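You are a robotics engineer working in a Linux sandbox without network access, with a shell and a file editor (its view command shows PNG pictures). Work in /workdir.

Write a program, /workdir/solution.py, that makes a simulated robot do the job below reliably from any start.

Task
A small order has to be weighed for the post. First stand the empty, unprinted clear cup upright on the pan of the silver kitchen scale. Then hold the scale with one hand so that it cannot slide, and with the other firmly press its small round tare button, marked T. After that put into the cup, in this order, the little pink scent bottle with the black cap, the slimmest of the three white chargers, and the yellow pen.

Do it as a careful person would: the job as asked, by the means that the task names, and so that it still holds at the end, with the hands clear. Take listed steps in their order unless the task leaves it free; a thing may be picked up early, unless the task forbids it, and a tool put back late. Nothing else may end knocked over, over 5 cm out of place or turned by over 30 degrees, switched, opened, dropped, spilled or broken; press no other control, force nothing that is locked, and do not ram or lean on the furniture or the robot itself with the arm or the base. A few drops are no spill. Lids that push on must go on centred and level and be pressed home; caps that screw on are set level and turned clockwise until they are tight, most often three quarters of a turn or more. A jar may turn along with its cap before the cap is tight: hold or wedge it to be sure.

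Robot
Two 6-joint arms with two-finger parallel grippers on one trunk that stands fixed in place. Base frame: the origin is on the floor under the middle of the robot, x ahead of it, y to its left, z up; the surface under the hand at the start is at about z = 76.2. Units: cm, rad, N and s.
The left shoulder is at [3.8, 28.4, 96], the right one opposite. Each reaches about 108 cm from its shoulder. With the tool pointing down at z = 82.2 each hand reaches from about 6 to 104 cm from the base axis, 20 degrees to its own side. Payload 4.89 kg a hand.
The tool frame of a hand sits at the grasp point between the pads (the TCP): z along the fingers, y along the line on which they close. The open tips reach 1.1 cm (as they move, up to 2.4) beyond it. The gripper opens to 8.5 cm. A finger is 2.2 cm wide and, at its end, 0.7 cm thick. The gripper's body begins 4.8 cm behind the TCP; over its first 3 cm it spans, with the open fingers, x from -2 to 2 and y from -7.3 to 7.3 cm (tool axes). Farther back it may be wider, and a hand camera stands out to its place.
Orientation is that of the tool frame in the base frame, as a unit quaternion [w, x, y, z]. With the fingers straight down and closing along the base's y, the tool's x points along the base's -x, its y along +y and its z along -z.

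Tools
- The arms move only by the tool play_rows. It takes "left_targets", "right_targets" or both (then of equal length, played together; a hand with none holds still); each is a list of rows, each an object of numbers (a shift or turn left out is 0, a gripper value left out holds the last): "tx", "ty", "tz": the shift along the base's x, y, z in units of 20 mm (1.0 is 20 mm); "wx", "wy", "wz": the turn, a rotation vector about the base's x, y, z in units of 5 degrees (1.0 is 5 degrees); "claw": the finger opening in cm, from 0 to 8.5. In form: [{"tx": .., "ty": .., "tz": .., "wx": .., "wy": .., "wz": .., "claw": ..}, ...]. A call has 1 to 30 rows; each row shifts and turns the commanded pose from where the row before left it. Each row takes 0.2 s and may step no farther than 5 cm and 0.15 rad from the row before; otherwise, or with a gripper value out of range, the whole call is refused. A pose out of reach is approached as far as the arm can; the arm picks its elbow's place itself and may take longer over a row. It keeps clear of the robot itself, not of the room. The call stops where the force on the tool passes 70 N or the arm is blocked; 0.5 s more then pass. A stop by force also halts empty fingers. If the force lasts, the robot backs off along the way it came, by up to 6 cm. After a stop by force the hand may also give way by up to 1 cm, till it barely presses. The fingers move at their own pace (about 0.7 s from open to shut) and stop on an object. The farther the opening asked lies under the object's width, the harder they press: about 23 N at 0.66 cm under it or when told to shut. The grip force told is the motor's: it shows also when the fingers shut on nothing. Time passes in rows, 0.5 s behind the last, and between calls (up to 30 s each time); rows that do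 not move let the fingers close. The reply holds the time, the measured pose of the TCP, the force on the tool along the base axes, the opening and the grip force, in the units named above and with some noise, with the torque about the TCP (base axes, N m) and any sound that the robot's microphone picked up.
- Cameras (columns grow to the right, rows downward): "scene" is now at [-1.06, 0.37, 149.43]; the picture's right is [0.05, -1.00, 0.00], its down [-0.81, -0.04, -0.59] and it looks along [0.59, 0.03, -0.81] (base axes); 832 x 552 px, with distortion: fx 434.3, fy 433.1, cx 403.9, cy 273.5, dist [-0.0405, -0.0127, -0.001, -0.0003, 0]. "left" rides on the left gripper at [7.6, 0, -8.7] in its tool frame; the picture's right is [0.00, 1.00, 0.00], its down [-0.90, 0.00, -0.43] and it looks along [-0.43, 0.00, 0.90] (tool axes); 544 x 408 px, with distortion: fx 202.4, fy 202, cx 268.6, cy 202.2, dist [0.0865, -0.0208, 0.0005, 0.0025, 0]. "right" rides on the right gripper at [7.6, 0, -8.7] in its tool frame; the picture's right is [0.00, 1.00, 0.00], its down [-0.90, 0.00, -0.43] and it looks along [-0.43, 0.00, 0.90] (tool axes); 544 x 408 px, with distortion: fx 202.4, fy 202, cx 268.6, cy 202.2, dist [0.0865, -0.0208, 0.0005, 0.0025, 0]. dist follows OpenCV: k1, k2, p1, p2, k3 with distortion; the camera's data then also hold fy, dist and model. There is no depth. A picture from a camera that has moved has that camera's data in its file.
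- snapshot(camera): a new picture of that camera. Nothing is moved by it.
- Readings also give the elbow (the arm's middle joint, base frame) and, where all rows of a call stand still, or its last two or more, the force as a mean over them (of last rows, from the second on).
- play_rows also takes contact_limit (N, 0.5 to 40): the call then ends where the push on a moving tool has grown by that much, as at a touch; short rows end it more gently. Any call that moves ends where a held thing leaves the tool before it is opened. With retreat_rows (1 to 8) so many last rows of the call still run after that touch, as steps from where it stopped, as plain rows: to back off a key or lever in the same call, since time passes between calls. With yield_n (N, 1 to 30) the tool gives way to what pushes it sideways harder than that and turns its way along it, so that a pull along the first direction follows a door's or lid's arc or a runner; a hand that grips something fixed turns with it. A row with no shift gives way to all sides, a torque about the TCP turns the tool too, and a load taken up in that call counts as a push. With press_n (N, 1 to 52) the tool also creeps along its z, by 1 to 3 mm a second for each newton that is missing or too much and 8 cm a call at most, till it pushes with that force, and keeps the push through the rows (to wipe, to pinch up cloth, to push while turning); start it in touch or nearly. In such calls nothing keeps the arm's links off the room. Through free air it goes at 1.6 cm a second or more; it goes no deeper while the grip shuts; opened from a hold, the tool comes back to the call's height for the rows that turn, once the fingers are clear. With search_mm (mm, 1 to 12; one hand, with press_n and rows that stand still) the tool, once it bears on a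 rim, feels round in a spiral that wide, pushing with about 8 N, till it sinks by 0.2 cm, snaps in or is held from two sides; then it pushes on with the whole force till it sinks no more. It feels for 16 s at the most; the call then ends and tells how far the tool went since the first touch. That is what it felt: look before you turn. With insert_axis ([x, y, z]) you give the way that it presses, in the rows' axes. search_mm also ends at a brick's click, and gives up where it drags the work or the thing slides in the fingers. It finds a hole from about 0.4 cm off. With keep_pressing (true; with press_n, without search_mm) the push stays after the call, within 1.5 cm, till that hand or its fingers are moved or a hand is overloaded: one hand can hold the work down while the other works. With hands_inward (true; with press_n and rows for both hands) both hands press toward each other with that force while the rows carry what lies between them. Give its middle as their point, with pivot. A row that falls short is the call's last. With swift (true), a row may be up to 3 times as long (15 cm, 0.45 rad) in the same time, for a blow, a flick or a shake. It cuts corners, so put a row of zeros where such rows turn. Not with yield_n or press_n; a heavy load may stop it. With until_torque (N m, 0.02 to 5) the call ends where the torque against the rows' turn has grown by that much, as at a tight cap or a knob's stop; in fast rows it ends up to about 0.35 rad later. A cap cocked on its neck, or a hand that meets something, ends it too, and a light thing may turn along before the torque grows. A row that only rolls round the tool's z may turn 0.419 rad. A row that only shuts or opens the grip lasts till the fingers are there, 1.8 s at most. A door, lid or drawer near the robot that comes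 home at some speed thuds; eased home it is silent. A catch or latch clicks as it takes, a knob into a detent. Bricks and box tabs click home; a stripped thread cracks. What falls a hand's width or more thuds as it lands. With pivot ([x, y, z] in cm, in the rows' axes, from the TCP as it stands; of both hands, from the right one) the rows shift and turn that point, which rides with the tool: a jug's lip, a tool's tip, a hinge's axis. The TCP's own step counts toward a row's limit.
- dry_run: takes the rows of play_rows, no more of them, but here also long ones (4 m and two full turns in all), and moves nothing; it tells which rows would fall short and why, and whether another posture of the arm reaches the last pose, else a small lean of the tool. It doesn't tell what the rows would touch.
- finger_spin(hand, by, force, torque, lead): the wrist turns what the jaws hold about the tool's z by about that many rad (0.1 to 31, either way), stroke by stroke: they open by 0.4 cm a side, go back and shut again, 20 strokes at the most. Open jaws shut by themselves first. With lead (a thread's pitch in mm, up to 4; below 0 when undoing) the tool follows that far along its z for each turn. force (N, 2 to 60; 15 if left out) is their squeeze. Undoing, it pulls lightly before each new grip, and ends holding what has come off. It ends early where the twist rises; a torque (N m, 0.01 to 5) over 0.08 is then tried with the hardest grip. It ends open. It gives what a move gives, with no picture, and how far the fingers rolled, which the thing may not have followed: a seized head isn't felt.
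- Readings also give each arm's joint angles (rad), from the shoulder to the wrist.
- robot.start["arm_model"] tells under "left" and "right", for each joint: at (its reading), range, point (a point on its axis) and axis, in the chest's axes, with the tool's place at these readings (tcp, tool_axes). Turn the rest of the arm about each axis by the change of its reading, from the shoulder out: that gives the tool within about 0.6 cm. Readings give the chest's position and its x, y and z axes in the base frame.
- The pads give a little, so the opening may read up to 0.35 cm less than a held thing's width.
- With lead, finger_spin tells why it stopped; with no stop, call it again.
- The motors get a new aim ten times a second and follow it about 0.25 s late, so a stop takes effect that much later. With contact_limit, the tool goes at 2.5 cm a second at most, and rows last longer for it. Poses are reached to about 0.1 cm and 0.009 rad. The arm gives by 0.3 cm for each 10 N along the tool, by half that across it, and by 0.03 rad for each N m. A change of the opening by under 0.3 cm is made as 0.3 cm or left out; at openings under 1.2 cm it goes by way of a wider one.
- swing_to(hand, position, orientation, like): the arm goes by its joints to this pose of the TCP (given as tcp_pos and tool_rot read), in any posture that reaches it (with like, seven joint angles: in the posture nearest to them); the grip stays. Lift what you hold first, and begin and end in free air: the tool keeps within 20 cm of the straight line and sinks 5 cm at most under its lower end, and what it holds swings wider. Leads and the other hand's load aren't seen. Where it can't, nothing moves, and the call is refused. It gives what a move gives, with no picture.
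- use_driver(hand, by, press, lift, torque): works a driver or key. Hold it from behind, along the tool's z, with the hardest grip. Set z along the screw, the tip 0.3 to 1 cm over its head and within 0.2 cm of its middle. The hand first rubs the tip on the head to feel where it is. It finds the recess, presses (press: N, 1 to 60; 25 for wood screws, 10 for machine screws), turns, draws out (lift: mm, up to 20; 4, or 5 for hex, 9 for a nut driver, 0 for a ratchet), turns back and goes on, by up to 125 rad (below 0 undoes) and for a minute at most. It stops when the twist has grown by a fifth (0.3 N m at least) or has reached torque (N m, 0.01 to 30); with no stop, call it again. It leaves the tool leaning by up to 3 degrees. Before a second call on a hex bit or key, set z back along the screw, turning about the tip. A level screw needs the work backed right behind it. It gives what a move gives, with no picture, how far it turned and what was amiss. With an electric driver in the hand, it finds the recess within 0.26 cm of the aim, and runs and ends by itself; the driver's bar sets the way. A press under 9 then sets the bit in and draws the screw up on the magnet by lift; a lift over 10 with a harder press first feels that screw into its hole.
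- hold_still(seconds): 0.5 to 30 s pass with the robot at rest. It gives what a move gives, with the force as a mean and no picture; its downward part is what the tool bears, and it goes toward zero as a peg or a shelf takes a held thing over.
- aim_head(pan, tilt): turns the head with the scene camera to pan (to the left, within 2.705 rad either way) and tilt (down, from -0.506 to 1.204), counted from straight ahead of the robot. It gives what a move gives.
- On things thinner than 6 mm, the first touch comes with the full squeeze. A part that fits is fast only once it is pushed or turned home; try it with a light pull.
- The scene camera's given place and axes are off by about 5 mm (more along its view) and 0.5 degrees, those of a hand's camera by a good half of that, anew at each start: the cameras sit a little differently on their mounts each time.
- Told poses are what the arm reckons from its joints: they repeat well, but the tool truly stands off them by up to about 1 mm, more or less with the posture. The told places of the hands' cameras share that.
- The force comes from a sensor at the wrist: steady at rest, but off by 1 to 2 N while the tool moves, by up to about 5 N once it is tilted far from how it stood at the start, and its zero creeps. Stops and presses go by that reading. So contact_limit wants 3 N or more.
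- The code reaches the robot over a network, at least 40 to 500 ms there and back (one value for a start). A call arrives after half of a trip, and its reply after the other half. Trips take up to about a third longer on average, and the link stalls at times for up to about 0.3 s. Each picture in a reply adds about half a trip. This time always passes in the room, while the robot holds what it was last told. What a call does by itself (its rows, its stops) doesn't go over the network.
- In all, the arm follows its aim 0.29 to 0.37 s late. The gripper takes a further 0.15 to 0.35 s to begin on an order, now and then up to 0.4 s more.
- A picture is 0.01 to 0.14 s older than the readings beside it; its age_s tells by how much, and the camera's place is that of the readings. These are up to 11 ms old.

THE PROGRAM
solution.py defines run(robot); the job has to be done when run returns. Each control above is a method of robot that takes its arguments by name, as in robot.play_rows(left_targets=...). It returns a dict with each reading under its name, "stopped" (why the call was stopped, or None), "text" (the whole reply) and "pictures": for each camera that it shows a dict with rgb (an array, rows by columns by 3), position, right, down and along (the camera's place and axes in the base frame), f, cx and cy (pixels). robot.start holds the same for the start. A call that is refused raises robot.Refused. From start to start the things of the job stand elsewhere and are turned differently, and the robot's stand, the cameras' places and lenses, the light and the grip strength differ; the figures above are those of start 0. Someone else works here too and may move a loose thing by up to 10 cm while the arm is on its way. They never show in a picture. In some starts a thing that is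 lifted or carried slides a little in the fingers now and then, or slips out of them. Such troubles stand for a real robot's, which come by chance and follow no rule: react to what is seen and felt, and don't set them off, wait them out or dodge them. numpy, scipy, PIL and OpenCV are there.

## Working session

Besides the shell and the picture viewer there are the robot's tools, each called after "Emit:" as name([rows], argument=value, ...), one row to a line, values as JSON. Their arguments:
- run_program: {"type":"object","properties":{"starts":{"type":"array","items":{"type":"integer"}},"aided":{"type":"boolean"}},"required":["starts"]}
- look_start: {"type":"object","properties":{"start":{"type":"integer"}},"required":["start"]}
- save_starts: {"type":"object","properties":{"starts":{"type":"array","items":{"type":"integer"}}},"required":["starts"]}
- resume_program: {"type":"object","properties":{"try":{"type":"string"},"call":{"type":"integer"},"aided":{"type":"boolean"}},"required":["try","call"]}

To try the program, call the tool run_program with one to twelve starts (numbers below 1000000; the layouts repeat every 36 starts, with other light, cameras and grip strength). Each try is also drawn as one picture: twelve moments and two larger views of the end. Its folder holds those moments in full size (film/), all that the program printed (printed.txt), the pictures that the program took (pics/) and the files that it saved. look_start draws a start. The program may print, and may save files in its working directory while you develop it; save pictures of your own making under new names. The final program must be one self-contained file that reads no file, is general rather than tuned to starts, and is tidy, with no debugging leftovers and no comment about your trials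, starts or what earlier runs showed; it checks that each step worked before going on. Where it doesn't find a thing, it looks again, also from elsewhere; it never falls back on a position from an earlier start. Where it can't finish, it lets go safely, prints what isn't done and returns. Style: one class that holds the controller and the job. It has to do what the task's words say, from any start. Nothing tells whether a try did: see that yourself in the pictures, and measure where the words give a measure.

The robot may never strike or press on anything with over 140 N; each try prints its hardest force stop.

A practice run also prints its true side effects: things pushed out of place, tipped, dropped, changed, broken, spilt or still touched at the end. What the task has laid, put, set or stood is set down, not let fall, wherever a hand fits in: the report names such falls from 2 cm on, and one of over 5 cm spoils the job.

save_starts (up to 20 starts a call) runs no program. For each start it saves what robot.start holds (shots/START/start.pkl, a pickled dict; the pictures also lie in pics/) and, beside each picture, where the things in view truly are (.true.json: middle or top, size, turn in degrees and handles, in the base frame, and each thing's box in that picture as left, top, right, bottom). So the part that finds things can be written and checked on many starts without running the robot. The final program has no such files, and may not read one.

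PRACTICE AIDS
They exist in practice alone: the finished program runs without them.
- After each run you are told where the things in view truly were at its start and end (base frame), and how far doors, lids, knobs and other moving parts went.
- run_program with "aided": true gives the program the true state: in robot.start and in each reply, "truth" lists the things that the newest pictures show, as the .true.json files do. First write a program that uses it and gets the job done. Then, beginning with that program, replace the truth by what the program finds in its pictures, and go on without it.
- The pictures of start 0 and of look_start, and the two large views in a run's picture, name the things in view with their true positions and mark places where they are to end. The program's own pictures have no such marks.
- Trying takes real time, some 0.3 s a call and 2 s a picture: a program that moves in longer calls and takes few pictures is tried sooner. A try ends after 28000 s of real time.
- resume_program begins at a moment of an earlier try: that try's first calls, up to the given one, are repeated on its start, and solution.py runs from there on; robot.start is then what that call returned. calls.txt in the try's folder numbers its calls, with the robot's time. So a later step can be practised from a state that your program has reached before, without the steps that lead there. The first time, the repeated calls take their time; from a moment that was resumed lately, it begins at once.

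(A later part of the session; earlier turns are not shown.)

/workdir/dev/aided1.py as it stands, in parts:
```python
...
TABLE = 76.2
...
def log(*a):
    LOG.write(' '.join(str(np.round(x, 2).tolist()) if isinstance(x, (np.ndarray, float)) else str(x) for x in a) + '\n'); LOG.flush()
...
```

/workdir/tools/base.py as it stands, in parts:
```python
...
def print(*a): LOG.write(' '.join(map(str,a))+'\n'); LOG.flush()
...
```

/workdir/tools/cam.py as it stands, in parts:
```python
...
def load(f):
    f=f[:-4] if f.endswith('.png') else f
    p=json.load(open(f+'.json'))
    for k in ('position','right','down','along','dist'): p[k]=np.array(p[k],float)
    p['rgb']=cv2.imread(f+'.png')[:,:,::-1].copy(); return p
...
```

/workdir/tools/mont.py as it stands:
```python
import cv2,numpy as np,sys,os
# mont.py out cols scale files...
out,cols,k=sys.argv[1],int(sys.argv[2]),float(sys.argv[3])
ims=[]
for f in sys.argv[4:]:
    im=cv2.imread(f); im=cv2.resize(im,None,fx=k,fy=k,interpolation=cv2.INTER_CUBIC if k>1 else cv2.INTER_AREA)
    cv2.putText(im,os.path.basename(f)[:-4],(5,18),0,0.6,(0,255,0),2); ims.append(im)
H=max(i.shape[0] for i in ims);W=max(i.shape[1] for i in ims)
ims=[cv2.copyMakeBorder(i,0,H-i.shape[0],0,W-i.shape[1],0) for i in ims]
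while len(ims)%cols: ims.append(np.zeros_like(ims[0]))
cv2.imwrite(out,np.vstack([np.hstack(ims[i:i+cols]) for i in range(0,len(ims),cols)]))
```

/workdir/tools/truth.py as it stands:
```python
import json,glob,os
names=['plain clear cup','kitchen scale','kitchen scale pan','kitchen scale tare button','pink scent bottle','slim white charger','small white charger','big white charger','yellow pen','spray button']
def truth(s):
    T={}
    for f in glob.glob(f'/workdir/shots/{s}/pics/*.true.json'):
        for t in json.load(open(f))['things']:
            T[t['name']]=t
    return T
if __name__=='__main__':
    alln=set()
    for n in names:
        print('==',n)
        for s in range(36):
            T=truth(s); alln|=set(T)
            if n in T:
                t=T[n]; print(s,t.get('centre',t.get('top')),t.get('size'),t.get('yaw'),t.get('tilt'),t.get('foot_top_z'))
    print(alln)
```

```bash
cd /workdir && grep -B7 -A9 "left the\|the held" runs/011_start1/log.txt | cut -c1-330; echo; grep -B3 -A3 "the held" runs/011_start4/log.txt | cut -c1-330; echo;  grep -A32 "the held" runs/011_start3/log.txt | grep -v snap| cut -c1-150; echo; grep -B6 -A12 "46.7, -40.2, 82.9\] -5" runs/011_start4/log.txt | cut -c1-150
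```

```text
move left [59.7, 29.1, 81.1] err 0.09 F [-0.3, -0.3, 0.3] w 7.01 t 160.9 
   snap left at
grip left 0 6.0 29.9 [0.4, 0.6, 0.1] None
move left [59.64, 29.12, 85.1] err 0.04 F [0.0, 0.6, 0.0] w 6.0 t 164.2 
   snap left lifted
      TRUTH slim white charger [59.7, 29.1, 79.6] -> [59.6, 29.1, 83.6] 180.0 0
move left [59.64, 29.15, 100.0] err 0.09 F [0.1, -0.4, -0.7] w 6.0 t 166.0 
move left [31.82, 2.92, 100.0] err 3.54 F [0.7, -0.1, 0.5] w 0.0 t 170.8 stopped in row 20 (left hand): the held thing left the tool; the commanded pose is now the measured one
   snap left over cup
move left [34.51, 5.22, 105.0] err 0.02 F [-0.3, -0.6, -0.5] w 0.0 t 172.0 
move left [38.0, 42.0, 112.0] err 0.06 F [0.6, -0.2, 0.1] w 8.52 t 174.6 
   snap scene after
      TRUTH slim white charger [59.6, 29.1, 83.6] -> [48.5, 30.8, 77.5] 84.0 90
move left [50.26, 27.8, 105.0] err 0.07 F [-0.6, 0.4, -0.5] w 8.52 t 176.5 
move left [50.26, 27.8, 98.0] err 0.09 F [0.7, 0.3, 0.4] w 8.52 t 177.6 
   snap left slim white charger a
move left [50.26, 33.8, 98.0] err 0.06 F [-0.4, -0.3, 0.7] w 8.52 t 178.7 

move left [88.13, 32.94, 84.66] err 0.06 F [0.5, 1.1, 0.0] w 4.48 t 128.9 
   snap left at
grip left 0 2.51 28.3 [0.4, 1.0, 0.2] None
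move left [88.16, 32.96, 88.61] err 0.04 F [0.8, 0.6, -0.1] w 0.0 t 132.4 stopped in row 4 (left hand): the held thing left the tool; the commanded pose is now the measured one
   snap left lifted
move left [85.79, 39.37, 103.46] err 0.07 F [0.4, 1.1, -0.7] w 4.51 t 134.3 
   snap scene 

move left [64.69, 34.11, 100.0] err 0.02 F [0.4, -0.1, 0.0] w 2.89 t 175.4 stopped in row 5 (left hand): the held thing left the tool; the commanded p
      TRUTH slim white charger [64.7, 34.1, 83.6] -> [65.6, 34.1, 79.6] -180.0 0
move left [64.69, 34.1, 105.0] err 0.07 F [1.0, -0.2, 0.3] w 0.0 t 176.8 
move left [38.0, 42.0, 112.0] err 0.08 F [0.3, -0.3, -0.3] w 8.53 t 180.2 
move left [67.78, 31.1, 105.0] err 0.07 F [0.3, -0.4, 0.6] w 8.53 t 182.8 
move left [67.78, 31.1, 98.0] err 0.13 F [0.4, -0.6, 0.9] w 8.53 t 183.9 
move left [67.78, 37.1, 98.0] err 0.06 F [0.5, -0.7, 0.0] w 8.53 t 185.2 
move left [62.78, 34.1, 98.0] err 0.06 F [1.0, 0.3, 0.1] w 8.53 t 186.4 
move left [62.73, 34.13, 105.0] err 0.03 F [0.9, -0.5, -0.2] w 8.53 t 187.6 
move left [65.6, 34.1, 105.0] err 0.05 F [0.6, -1.0, -0.6] w 7.05 t 190.9 
move left [65.6, 34.1, 88.1] err 0.05 F [1.0, 0.0, 0.4] w 7.05 t 198.5 
move left [65.6, 34.1, 81.1] err 0.21 F [0.5, -0.1, 1.3] w 7.05 t 202.4 stopped in row 11 (left hand): the force on the tool changed by as much as was
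grip left 0 4.6 30.7 [1.9, -0.6, 12.8] None
move left [65.74, 34.18, 85.89] err 0.65 F [0.4, -0.8, -0.8] w 4.6 t 206.5 
      TRUTH slim white charger [65.6, 34.1, 79.6] -> [64.8, 34.0, 83.2] 180.0 12
      TRUTH big white charger [71.5, 30.8, 81.2] -> [70.1, 30.8, 81.2] -149.0 0
      TRUTH short coiled cable [72.7, 32.2, 79.2] -> [71.9, 32.2, 79.2] -50.0 0
      TRUTH charger cable plug [75.1, 33.0, 81.2] -> [73.7, 32.9, 81.2] -149.0 0
move left [65.61, 34.12, 100.0] err 0.07 F [0.2, -0.4, -0.5] w 4.6 t 208.3 
move left [32.96, 12.67, 100.0] err 0.08 F [0.4, 0.5, -0.4] w 4.6 t 213.0 
move left [32.96, 12.67, 93.8] err 0.07 F [0.7, -0.4, 0.0] w 4.6 t 216.3 
move left [32.96, 12.67, 90.8] err 0.08 F [0.6, -0.7, 0.9] w 4.6 t 218.2 

cup az 75
move right [48.27, -43.77, 100.0] err 0.15 F [-0.4, 0.0, 0.1] w 4.0 t 33.9 
move right [48.27, -43.77, 96.6] err 0.10 F [0.3, -0.1, 0.8] w 4.0 t 34.9 
   snap right cup hover
move right [48.27, -43.77, 88.6] err 0.11 F [-0.4, -0.4, 0.6] w 4.0 t 39.0 
   snap right cup at
      TRUTH plain clear cup [47.0, -48.5, 82.9] -> [46.7, -40.2, 82.9] -5.0 0
grip right 0 1.35 25.6 [-0.3, 2.7, 7.6] None
grip right 4 4.0 0.0 [-0.2, -0.1, 0.4] None
move right [48.29, -43.44, 99.15] err 0.68 F [-0.4, -0.1, 0.5] w 4.0 t 45.5 
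   snap scene 
      TRUTH plain clear cup [46.7, -40.2, 82.9] -> [48.5, -39.9, 82.9] -36.0 0
move right [48.17, -43.8, 100.0] err 0.03 F [-0.4, 0.0, 0.1] w 4.0 t 46.6 
move right [39.02, -22.32, 100.0] err 0.09 F [-0.1, -0.6, 0.3] w 8.53 t 48.8 
   snap right scale
cup az 255
move right [47.23, -44.63, 100.0] err 0.11 F [0.4, -0.2, 0.4] w 4.0 t 51.1 
move right [47.23, -44.63, 96.6] err 0.09 F [0.5, -0.5, 0.7] w 4.0 t 52.1 
   snap right cup hover
```

View /workdir/runs/011_start1/film.png

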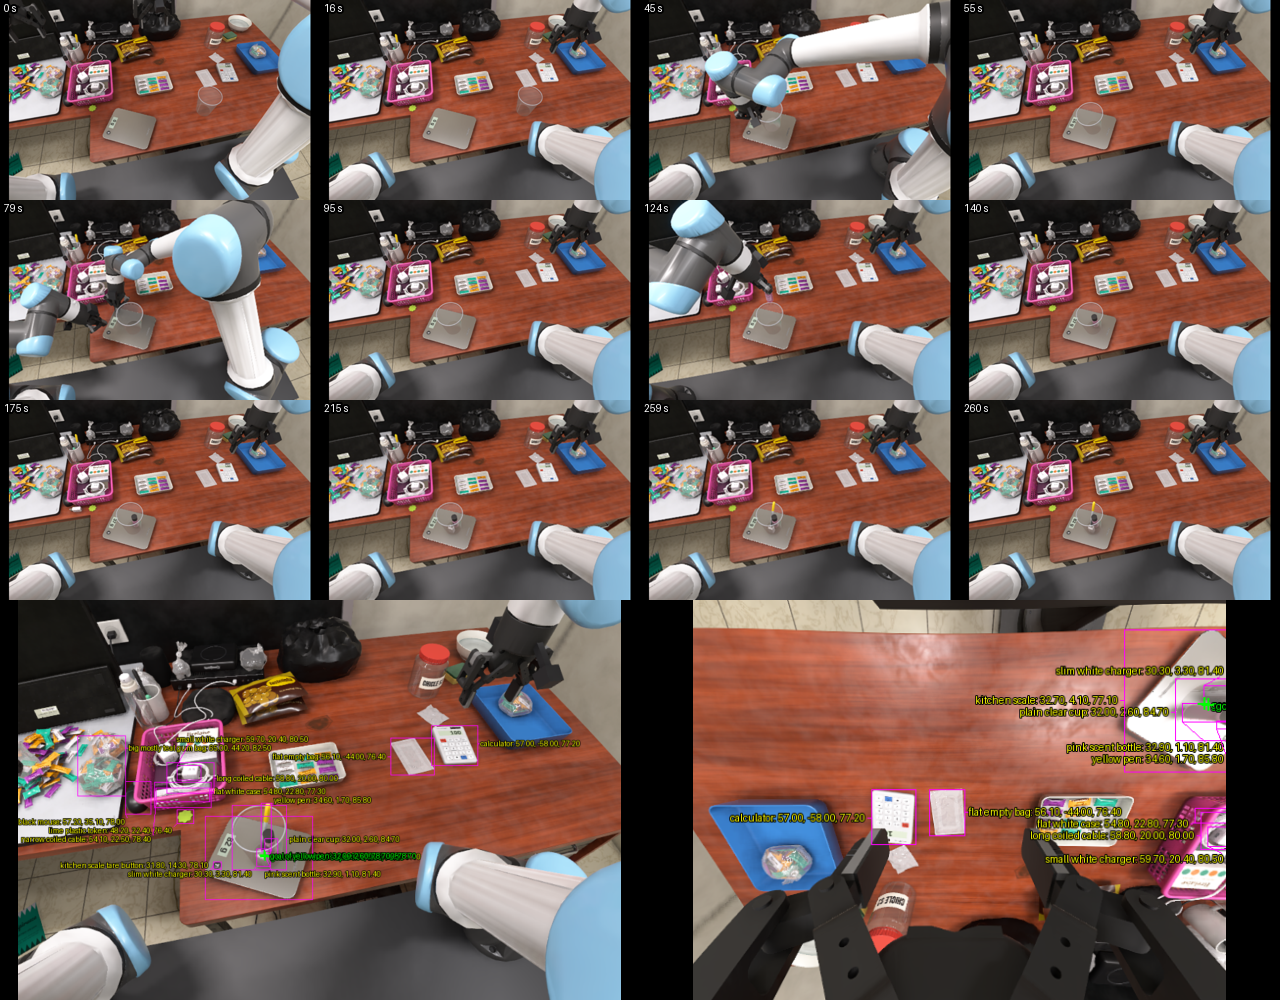

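```bash
cd /workdir
ls runs/011_start1/pics | head -8; cat > tools/tags.py <<'E'
import glob,re
def tags(run):
    "list of (file stem, camera, tag) in order"
    fs=sorted(f[:-4] for f in glob.glob(f'/workdir/runs/{run}/pics/*.png') if '/000_' not in f)
    tg=[l.split(None,2)[1:] for l in open(f'/workdir/runs/{run}/log.txt') if l.startswith('   snap')]
    assert len(fs)==len(tg),(len(fs),len(tg))
    return [(f,t[0],t[1].strip() if len(t)>1 else '') for f,t in zip(fs,tg)]
if __name__=='__main__':
    import sys
    print(' '.join(f.split('/')[-1]+':'+t.replace(' ','_') for f,c,t in tags(sys.argv[1])))
E
python3 tools/tags.py 011_start3
```

```text
000_left.json
000_left.png
000_right.json
000_right.png
000_scene.json
000_scene.png
003_left.json
003_left.png
003_left:survey 006_left:survey 008_left:survey 011_left:survey 013_scene:survey 015_right:survey 018_right:survey 020_right:survey 023_right:survey 026_right:scale 029_right:cup_hover 032_right:cup_at 035_right:cup_lifted 038_right:cup_over 039_scene: 044_right:cup_placed 048_scene: 053_right:hold_hover 061_left:press_hover 068_left:pressed 071_right:released 077_scene:tared 079_left:pink_scent_bottle_a 081_left:pink_scent_bottle_b 084_left:pink_scent_bottle_c 086_left:hover_far 089_left:hover_near 091_left:at 095_left:lifted 100_left:over_cup 104_left:in_cup 107_left:released 111_scene:after 114_left:slim_white_charger_a 116_left:slim_white_charger_b 118_left:slim_white_charger_c 122_left:hover_far 124_left:hover_near 127_left:at 130_left:lifted 132_left:over_cup 136_scene:after 139_left:slim_white_charger_a 141_left:slim_white_charger_b 143_left:slim_white_charger_c 147_left:hover_far 149_left:hover_near 152_left:at 155_left:lifted 158_left:over_cup 162_left:in_cup 165_left:released 168_scene:after 170_left:yellow_pen_a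 172_left:yellow_pen_b 174_left:yellow_pen_c 176_left:hover_far 179_left:hover_near 181_left:at 184_left:lifted 189_left:over_cup 192_left:in_cup 195_left:released 198_scene:after 200_scene:end
```

```bash
cd /workdir && P=runs/011_start3/pics; python3 tools/mont.py view/a.png 3 1 $P/{079,089,091,114,124,127,170,179,181}_left.png
```

```text
(no output)
```

View /workdir/view/a.png

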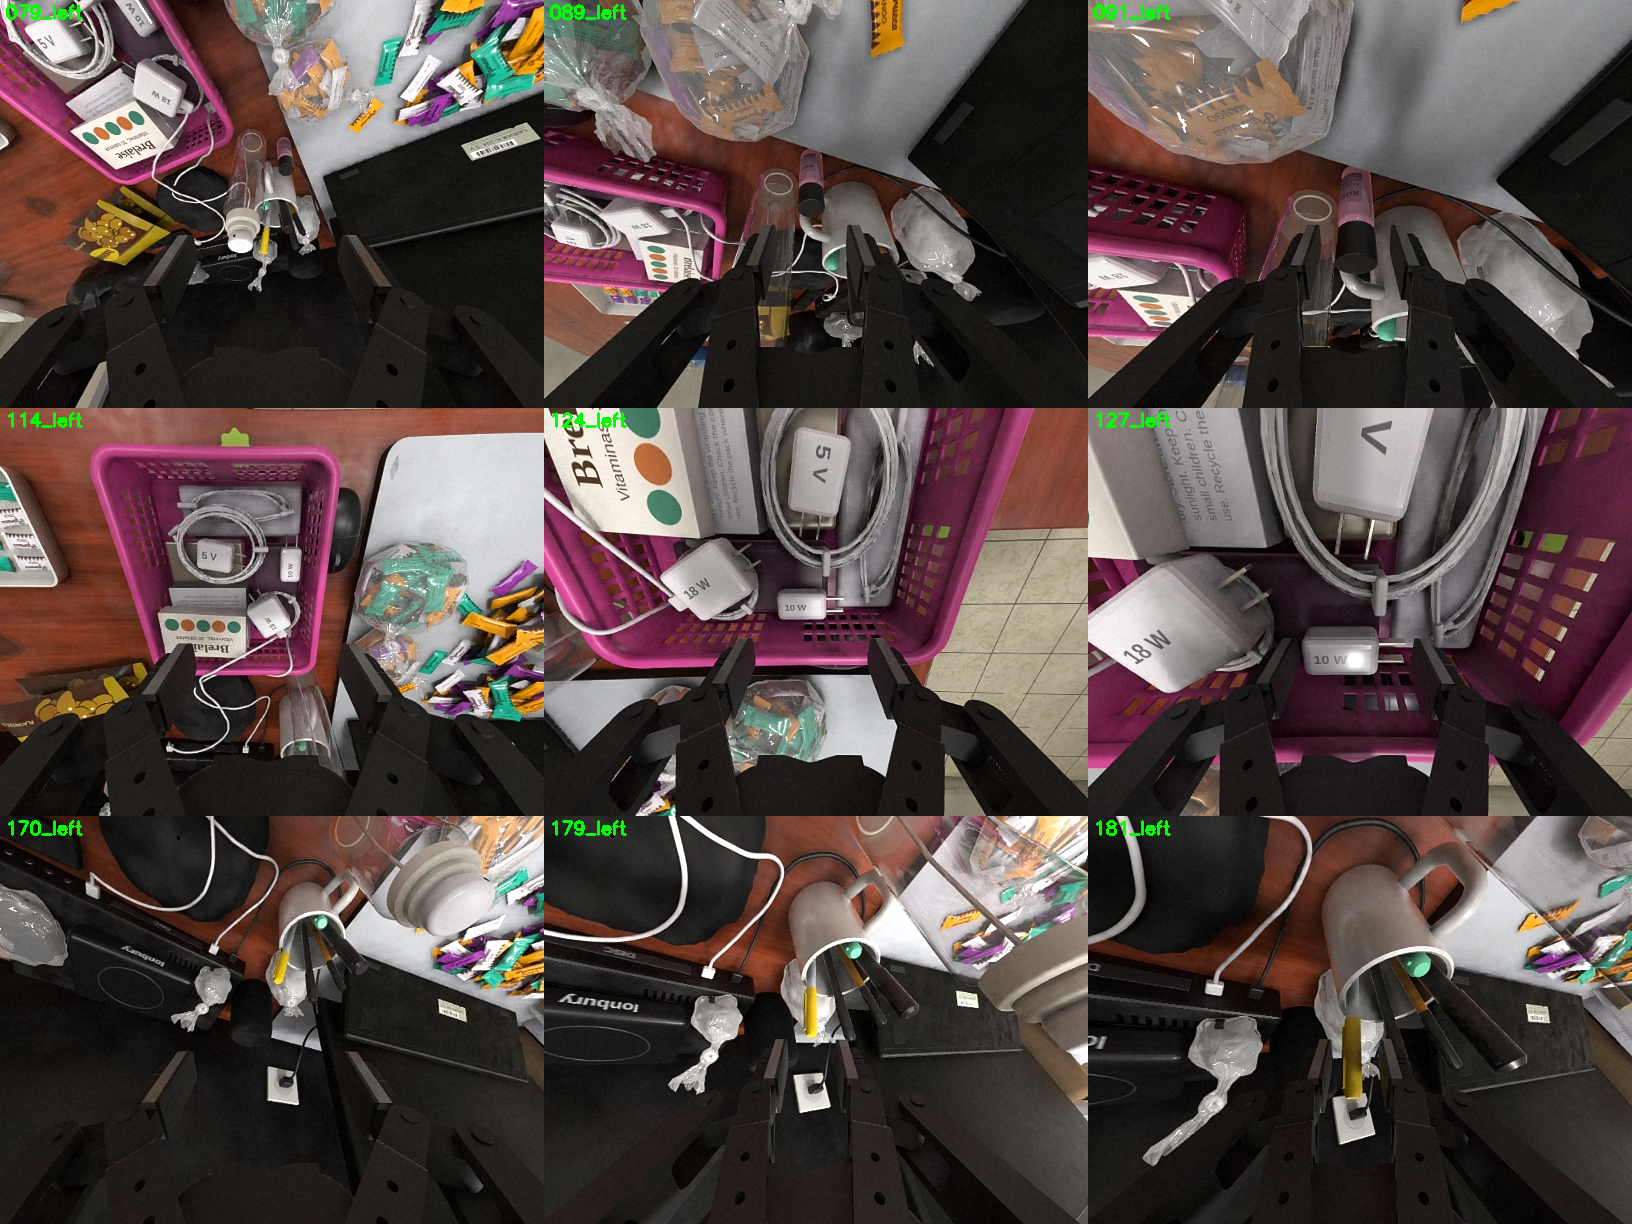

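```bash
cd /workdir && cat > dev/vis0.py <<'E'
import sys; sys.path.insert(0,'/workdir/tools')
import numpy as np, cv2, json, itertools, time
from scipy.optimize import least_squares, minimize
from scipy.spatial.transform import Rotation
from tags import tags
import cam
UP=np.array([0,0,1.]); TABLE=76.2
def unit(v): return v/np.linalg.norm(v,axis=-1,keepdims=True)
def turn(v): return Rotation.from_rotvec(v).as_matrix()
def flat(a): return np.array([np.cos(np.radians(a)), np.sin(np.radians(a)), 0])
def make(f,mount=np.zeros(6),w=8.5):
    p=cam.load(f); K=np.array([[p['f'],0,p['cx']],[0,p['fy'],p['cy']],[0,0,1]]); h,wd=p['rgb'].shape[:2]
    m=cv2.initUndistortRectifyMap(K,p['dist'],None,K,(wd,h),cv2.CV_32FC1)
    rgb=cv2.remap(p['rgb'],*m,cv2.INTER_CUBIC,borderMode=cv2.BORDER_REPLICATE)
    ok=(m[0]>0)&(m[0]<wd-1)&(m[1]>0)&(m[1]<h-1)
    if 'scene' not in f: ok&=(m[1]<226)|((m[1]<335)&(abs(m[0]-p['cx'])<8*w-3))
    v=dict(rgb=rgb,ok=ok,K=K,axes0=np.array([p['right'],p['down'],p['along']]),eye0=p['position'],name=f)
    return mounted(v,mount)
def mounted(v,m):
    return dict(v,eye=v['eye0']+m[:3]@v['axes0'],axes=turn(m[3:])@v['axes0'])
def project(v,X):
    q=(X-v['eye'])@(v['K']@v['axes']).T; return q[...,:2]/np.maximum(q[...,2:],1e-3)
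def rays(v,uv):
    uv=np.asarray(uv,float); return unit(np.concatenate([uv,np.ones(uv.shape[:-1]+(1,))],-1)@np.linalg.inv(v['K']).T@v['axes'])
def calibrate(views,verbose=False):
    sift=cv2.SIFT_create(1500,contrastThreshold=.02)
    F=[]
    for v in views:
        g=(255*(cv2.cvtColor(v['rgb'],cv2.COLOR_RGB2GRAY)/255)**.7).astype(np.uint8)
        k,d=sift.detectAndCompute(g,cv2.erode(v['ok'].astype(np.uint8),np.ones((9,9)))); F.append((np.array([x.pt for x in k])-.25,d))
    pairs=[]
    for i,j in itertools.combinations(range(len(views)),2):
        m=[(a.queryIdx,a.trainIdx) for a,b in cv2.BFMatcher().knnMatch(F[i][1],F[j][1],k=2) if a.distance<.75*b.distance]
        if m: m=np.array(m); pairs.append((i,j,F[i][0][m[:,0]],F[j][0][m[:,1]]))
    def gaps(x):
        V=[mounted(v,x) for v in views]; out=[]
        for i,j,a,b in pairs:
            n=unit(np.cross(V[j]['eye']-V[i]['eye'],rays(V[i],a))); out.append(200*(n*rays(V[j],b)).sum(1))
        return np.concatenate(out)
    x=np.zeros(6); sig=np.array([.3,.3,.3,.005,.005,.005])
    for gate in (6,1.5):
        keep=abs(gaps(x))<gate
        r=least_squares(lambda x:np.r_[gaps(x)[keep],.4*x/sig],x,loss='soft_l1',f_scale=.4,x_scale=sig); x=r.x
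    if verbose: print(keep.sum(),len(keep),'rms %.2f'%np.std(gaps(x)[keep]),(x*[1,1,1,57,57,57]).round(2),'sd',(.4*np.sqrt(np.diag(np.linalg.inv(r.jac.T@r.jac)))*[1,1,1,57,57,57]).round(2))
    return x
RUNS=['011_start%d'%s for s in (0,1,2,3,4,6,8,17)]
if __name__=='__main__':
    M={}
    for run in RUNS:
        T=tags(run)
        for h in ('left','right'):
            V=[make(f'/workdir/runs/{run}/pics/000_{h}')]+[make(f) for f,c,t in T if c==h and t=='survey']
            t=time.time(); print(run,h,end=' '); M[run,h]=calibrate(V,True)
    import pickle; pickle.dump(M,open('/workdir/dev/mounts.pkl','wb')); print(time.time()-t)
E
python3 dev/vis0.py
```

```text
011_start0 left 160 299 rms 0.48 [-0.3   0.14  0.04  0.09 -0.08 -0.01] sd [0.05 0.07 0.07 0.06 0.07 0.06]
011_start0 right 145 335 rms 0.46 [-0.26  0.22 -0.33  0.07  0.09  0.18] sd [0.07 0.07 0.06 0.07 0.09 0.09]
011_start1 left 228 428 rms 0.55 [-0.03  0.05 -0.13  0.01 -0.    0.16] sd [0.02 0.06 0.05 0.05 0.03 0.04]
011_start1 right 136 341 rms 0.57 [ 0.18  0.11 -0.46 -0.16 -0.08  0.28] sd [0.05 0.09 0.11 0.08 0.08 0.09]
011_start2 left 209 376 rms 0.48 [-0.22  0.02 -0.98 -0.11 -0.05  0.  ] sd [0.04 0.07 0.06 0.06 0.05 0.04]
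011_start2 right 191 403 rms 0.54 [ 0.37 -0.2  -0.    0.26 -0.29  0.14] sd [0.05 0.09 0.08 0.08 0.07 0.08]
011_start3 left 161 278 rms 0.57 [-0.   -0.04  0.1   0.2  -0.2   0.09] sd [0.02 0.08 0.06 0.06 0.04 0.05]
011_start3 right 115 312 rms 0.50 [ 0.02  0.35 -0.33 -0.24  0.37  0.21] sd [0.04 0.08 0.1  0.08 0.06 0.11]
011_start4 left 215 410 rms 0.54 [ 0.06  0.28  0.42  0.08 -0.1   0.17] sd [0.03 0.07 0.07 0.05 0.04 0.05]
011_start4 right 91 273 rms 0.57 [ 0.22  0.24  0.57 -0.14 -0.03  0.16] sd [0.06 0.13 0.14 0.1  0.09 0.07]
011_start6 left 241 435 rms 0.48 [ 0.07 -0.07  0.31 -0.29 -0.36  0.21] sd [0.02 0.05 0.05 0.04 0.03 0.04]
011_start6 right 157 353 rms 0.53 [-0.41  0.08 -0.42  0.05 -0.38 -0.46] sd [0.06 0.09 0.09 0.07 0.08 0.09]
011_start8 left 182 365 rms 0.50 [ 0.08 -0.04  0.02  0.2  -0.34  0.17] sd [0.02 0.07 0.05 0.07 0.04 0.04]
011_start8 right 120 286 rms 0.62 [ 0.11 -0.05  0.01  0.23 -0.    0.1 ] sd [0.07 0.1  0.09 0.08 0.09 0.11]
011_start17 left 201 381 rms 0.52 [-0.08  0.24  0.51  0.05  0.03  0.02] sd [0.06 0.08 0.08 0.06 0.07 0.06]
011_start17 right 53 215 rms 0.58 [-0.19  0.07 -0.14  0.2  -0.1   0.18] sd [0.1  0.14 0.15 0.13 0.09 0.1 ]
0.30942225456237793
```

```bash
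cd /workdir && cat > dev/data.py <<'E'
from vis0 import *
import pickle
from truth import truth
M=pickle.load(open('/workdir/dev/mounts.pkl','rb'))
def T(s):
    if s==3: return dict(cup=np.array([49.8,-24.7,82.9]),scale=np.array([34.0,10.6,77.1]),yaw=16,bottle=np.array([88.4,42.2,79.2]),charger=np.array([64.7,34.1,79.6]),pen=np.array([97.5,34.9,84.4]),desk=0,axis=unit(np.array([.117,-.19,.975])))
    t=truth(s); g=lambda n:np.array(t[n]['centre'])
    d=(t['slim white charger']['yaw']-180+180)%360-180
    return dict(cup=g('plain clear cup'),scale=g('kitchen scale'),yaw=t['kitchen scale']['yaw'],bottle=g('pink scent bottle'),charger=g('slim white charger'),pen=g('yellow pen'),desk=d,axis=turn(np.radians(d)*UP)@unit(np.array([.117,-.19,.975])))
def views(run,pred):
    return [make(f,M.get((run,c),np.zeros(6))) for f,c,t in tags(run) if pred(c,t)]
E
cd dev && python3 - <<'E'
from data import *
def ab(c): c=np.log(np.asarray(c,float)+4); return np.stack([c[...,0]-c[...,1],c[...,2]-c[...,1]],-1)
def mode(x,c,r):
    for _ in range(8): c=x[np.linalg.norm(x-c,axis=1)<r].mean(0)
    return c
tiles=[]
for run in RUNS:
    s=int(run.split('start')[1]); t=T(s); row=[]
    for camn in ('left','scene'):
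        S=views(run,lambda c,g:c==camn and g=='survey')
        px=np.concatenate([cv2.blur(v['rgb'],(3,3))[v['ok']] for v in S]); x=ab(px)
        wood=mode(x[px.max(1)>60],np.array([.7,-.42]),.2); grey=mode(x[(px.min(1)>110)&(px.max(1)<245)],np.zeros(2),.12)
        out=[]
        for tag,X in (('pink scent bottle a',t['bottle']+[[0,0,z] for z in (-1,0,1)]),('yellow pen a',t['pen']+np.outer([4.5,5.4,6.3],t['axis']))):
            v=views(run,lambda c,g:g==tag)[0] if camn=='left' else S[0]
            uv=project(v,X).round().astype(int); c=v['rgb'][uv[:,1],uv[:,0]].mean(0); out.append((c.round(),(ab(c)-grey).round(2)))
            u,w=uv[1]; im=cv2.resize(cv2.copyMakeBorder(v['rgb'],30,30,30,30,0)[w:w+61,u:u+61],None,fx=3,fy=3,interpolation=cv2.INTER_CUBIC); cv2.circle(im,(91,91),2,(0,255,0)); row.append(im)
        print(s,camn,'wood',(wood-grey).round(2),'grey',grey.round(2),*[x for o in out for x in o])
    tiles.append(np.vstack(row))
cv2.imwrite('../view/a.png',np.hstack(tiles)[:,:,::-1])
E
```

```text
0 left wood [ 0.6  -0.29] grey [0.01 0.01] [118.  83.  97.] [0.33 0.14] [193. 161.  16.] [ 0.17 -2.12]
0 scene wood [ 0.64 -0.33] grey [ 0.07 -0.08] [144.  85.  99.] [0.44 0.22] [213. 169.  16.] [ 0.16 -2.08]
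1 left wood [ 0.6  -0.31] grey [ 0.05 -0.03] [137.  89. 102.] [0.37 0.16] [252. 217.  37.] [ 0.1  -1.66]
1 scene wood [ 0.64 -0.33] grey [ 0.06 -0.05] [135.  88. 104.] [0.36 0.21] [130. 111.  62.] [ 0.09 -0.51]
2 left wood [ 0.63 -0.33] grey [ 0.03 -0.  ] [102.  67.  77.] [0.37 0.14] [212. 173.  21.] [ 0.16 -1.95]
2 scene wood [ 0.64 -0.33] grey [ 0.01 -0.02] [88. 58. 61.] [0.38 0.06] [10.  9. 10.] [0.03 0.04]
3 left wood [ 0.63 -0.34] grey [ 0.02 -0.01] [110.  74.  87.] [0.36 0.17] [228. 189.  22.] [ 0.16 -2.01]
3 scene wood [ 0.66 -0.37] grey [ 0.08 -0.06] [129.  82.  92.] [0.35 0.17] [186. 155.  76.] [ 0.1  -0.63]
4 left wood [ 0.59 -0.28] grey [ 0.03 -0.  ] [104.  68.  80.] [0.37 0.15] [201. 164.  14.] [ 0.17 -2.21]
4 scene wood [ 0.6  -0.27] grey [ 0.08 -0.11] [172. 107. 122.] [0.39 0.24] [255. 230.  84.] [ 0.02 -0.87]
6 left wood [ 0.61 -0.31] grey [ 0.04 -0.04] [106.  67.  75.] [0.39 0.15] [105.  88.  86.] [0.13 0.03]
6 scene wood [ 0.63 -0.29] grey [ 0.05 -0.1 ] [140.  85.  98.] [0.43 0.24] [177. 148.  44.] [ 0.12 -1.04]
8 left wood [ 0.62 -0.32] grey [ 0.02 -0.01] [108.  72.  84.] [0.37 0.15] [220. 182.  19.] [ 0.17 -2.07]
8 scene wood [ 0.64 -0.33] grey [ 0.03 -0.02] [114.  77.  92.] [0.35 0.19] [190. 167.  77.] [ 0.1  -0.73]
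17 left wood [ 0.65 -0.34] grey [-0.04  0.03] [81. 53. 68.] [0.43 0.2 ] [118. 109.  76.] [ 0.11 -0.37]
17 scene wood [ 0.64 -0.32] grey [-0.02 -0.07] [90. 66. 78.] [0.3  0.22] [116. 108.  60.] [ 0.09 -0.48]
```

View /workdir/view/a.png

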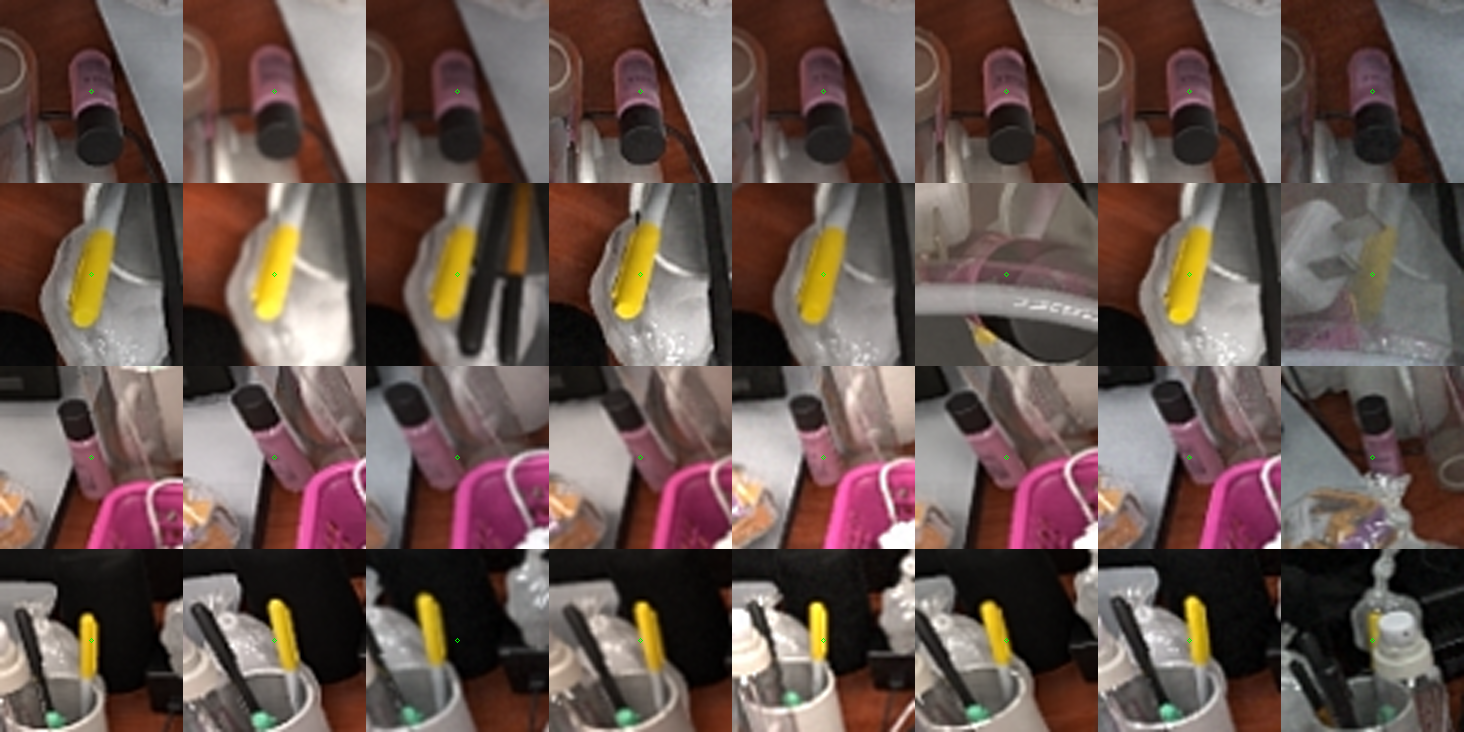

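```bash
cd /workdir && python3 - <<'E'
import sys,subprocess; sys.path.insert(0,'tools')
from tags import tags
fs=[]
for run in ('011_start3','011_start17','011_start6'):
    T=tags(run)
    for tag in ('cup hover','cup over','press hover','over cup'):
        fs.append([f for f,c,t in T if t==tag][0]+'.png')
subprocess.run(['python3','tools/mont.py','view/a.png','4','0.8']+fs)
E
```

```text
(no output)
```

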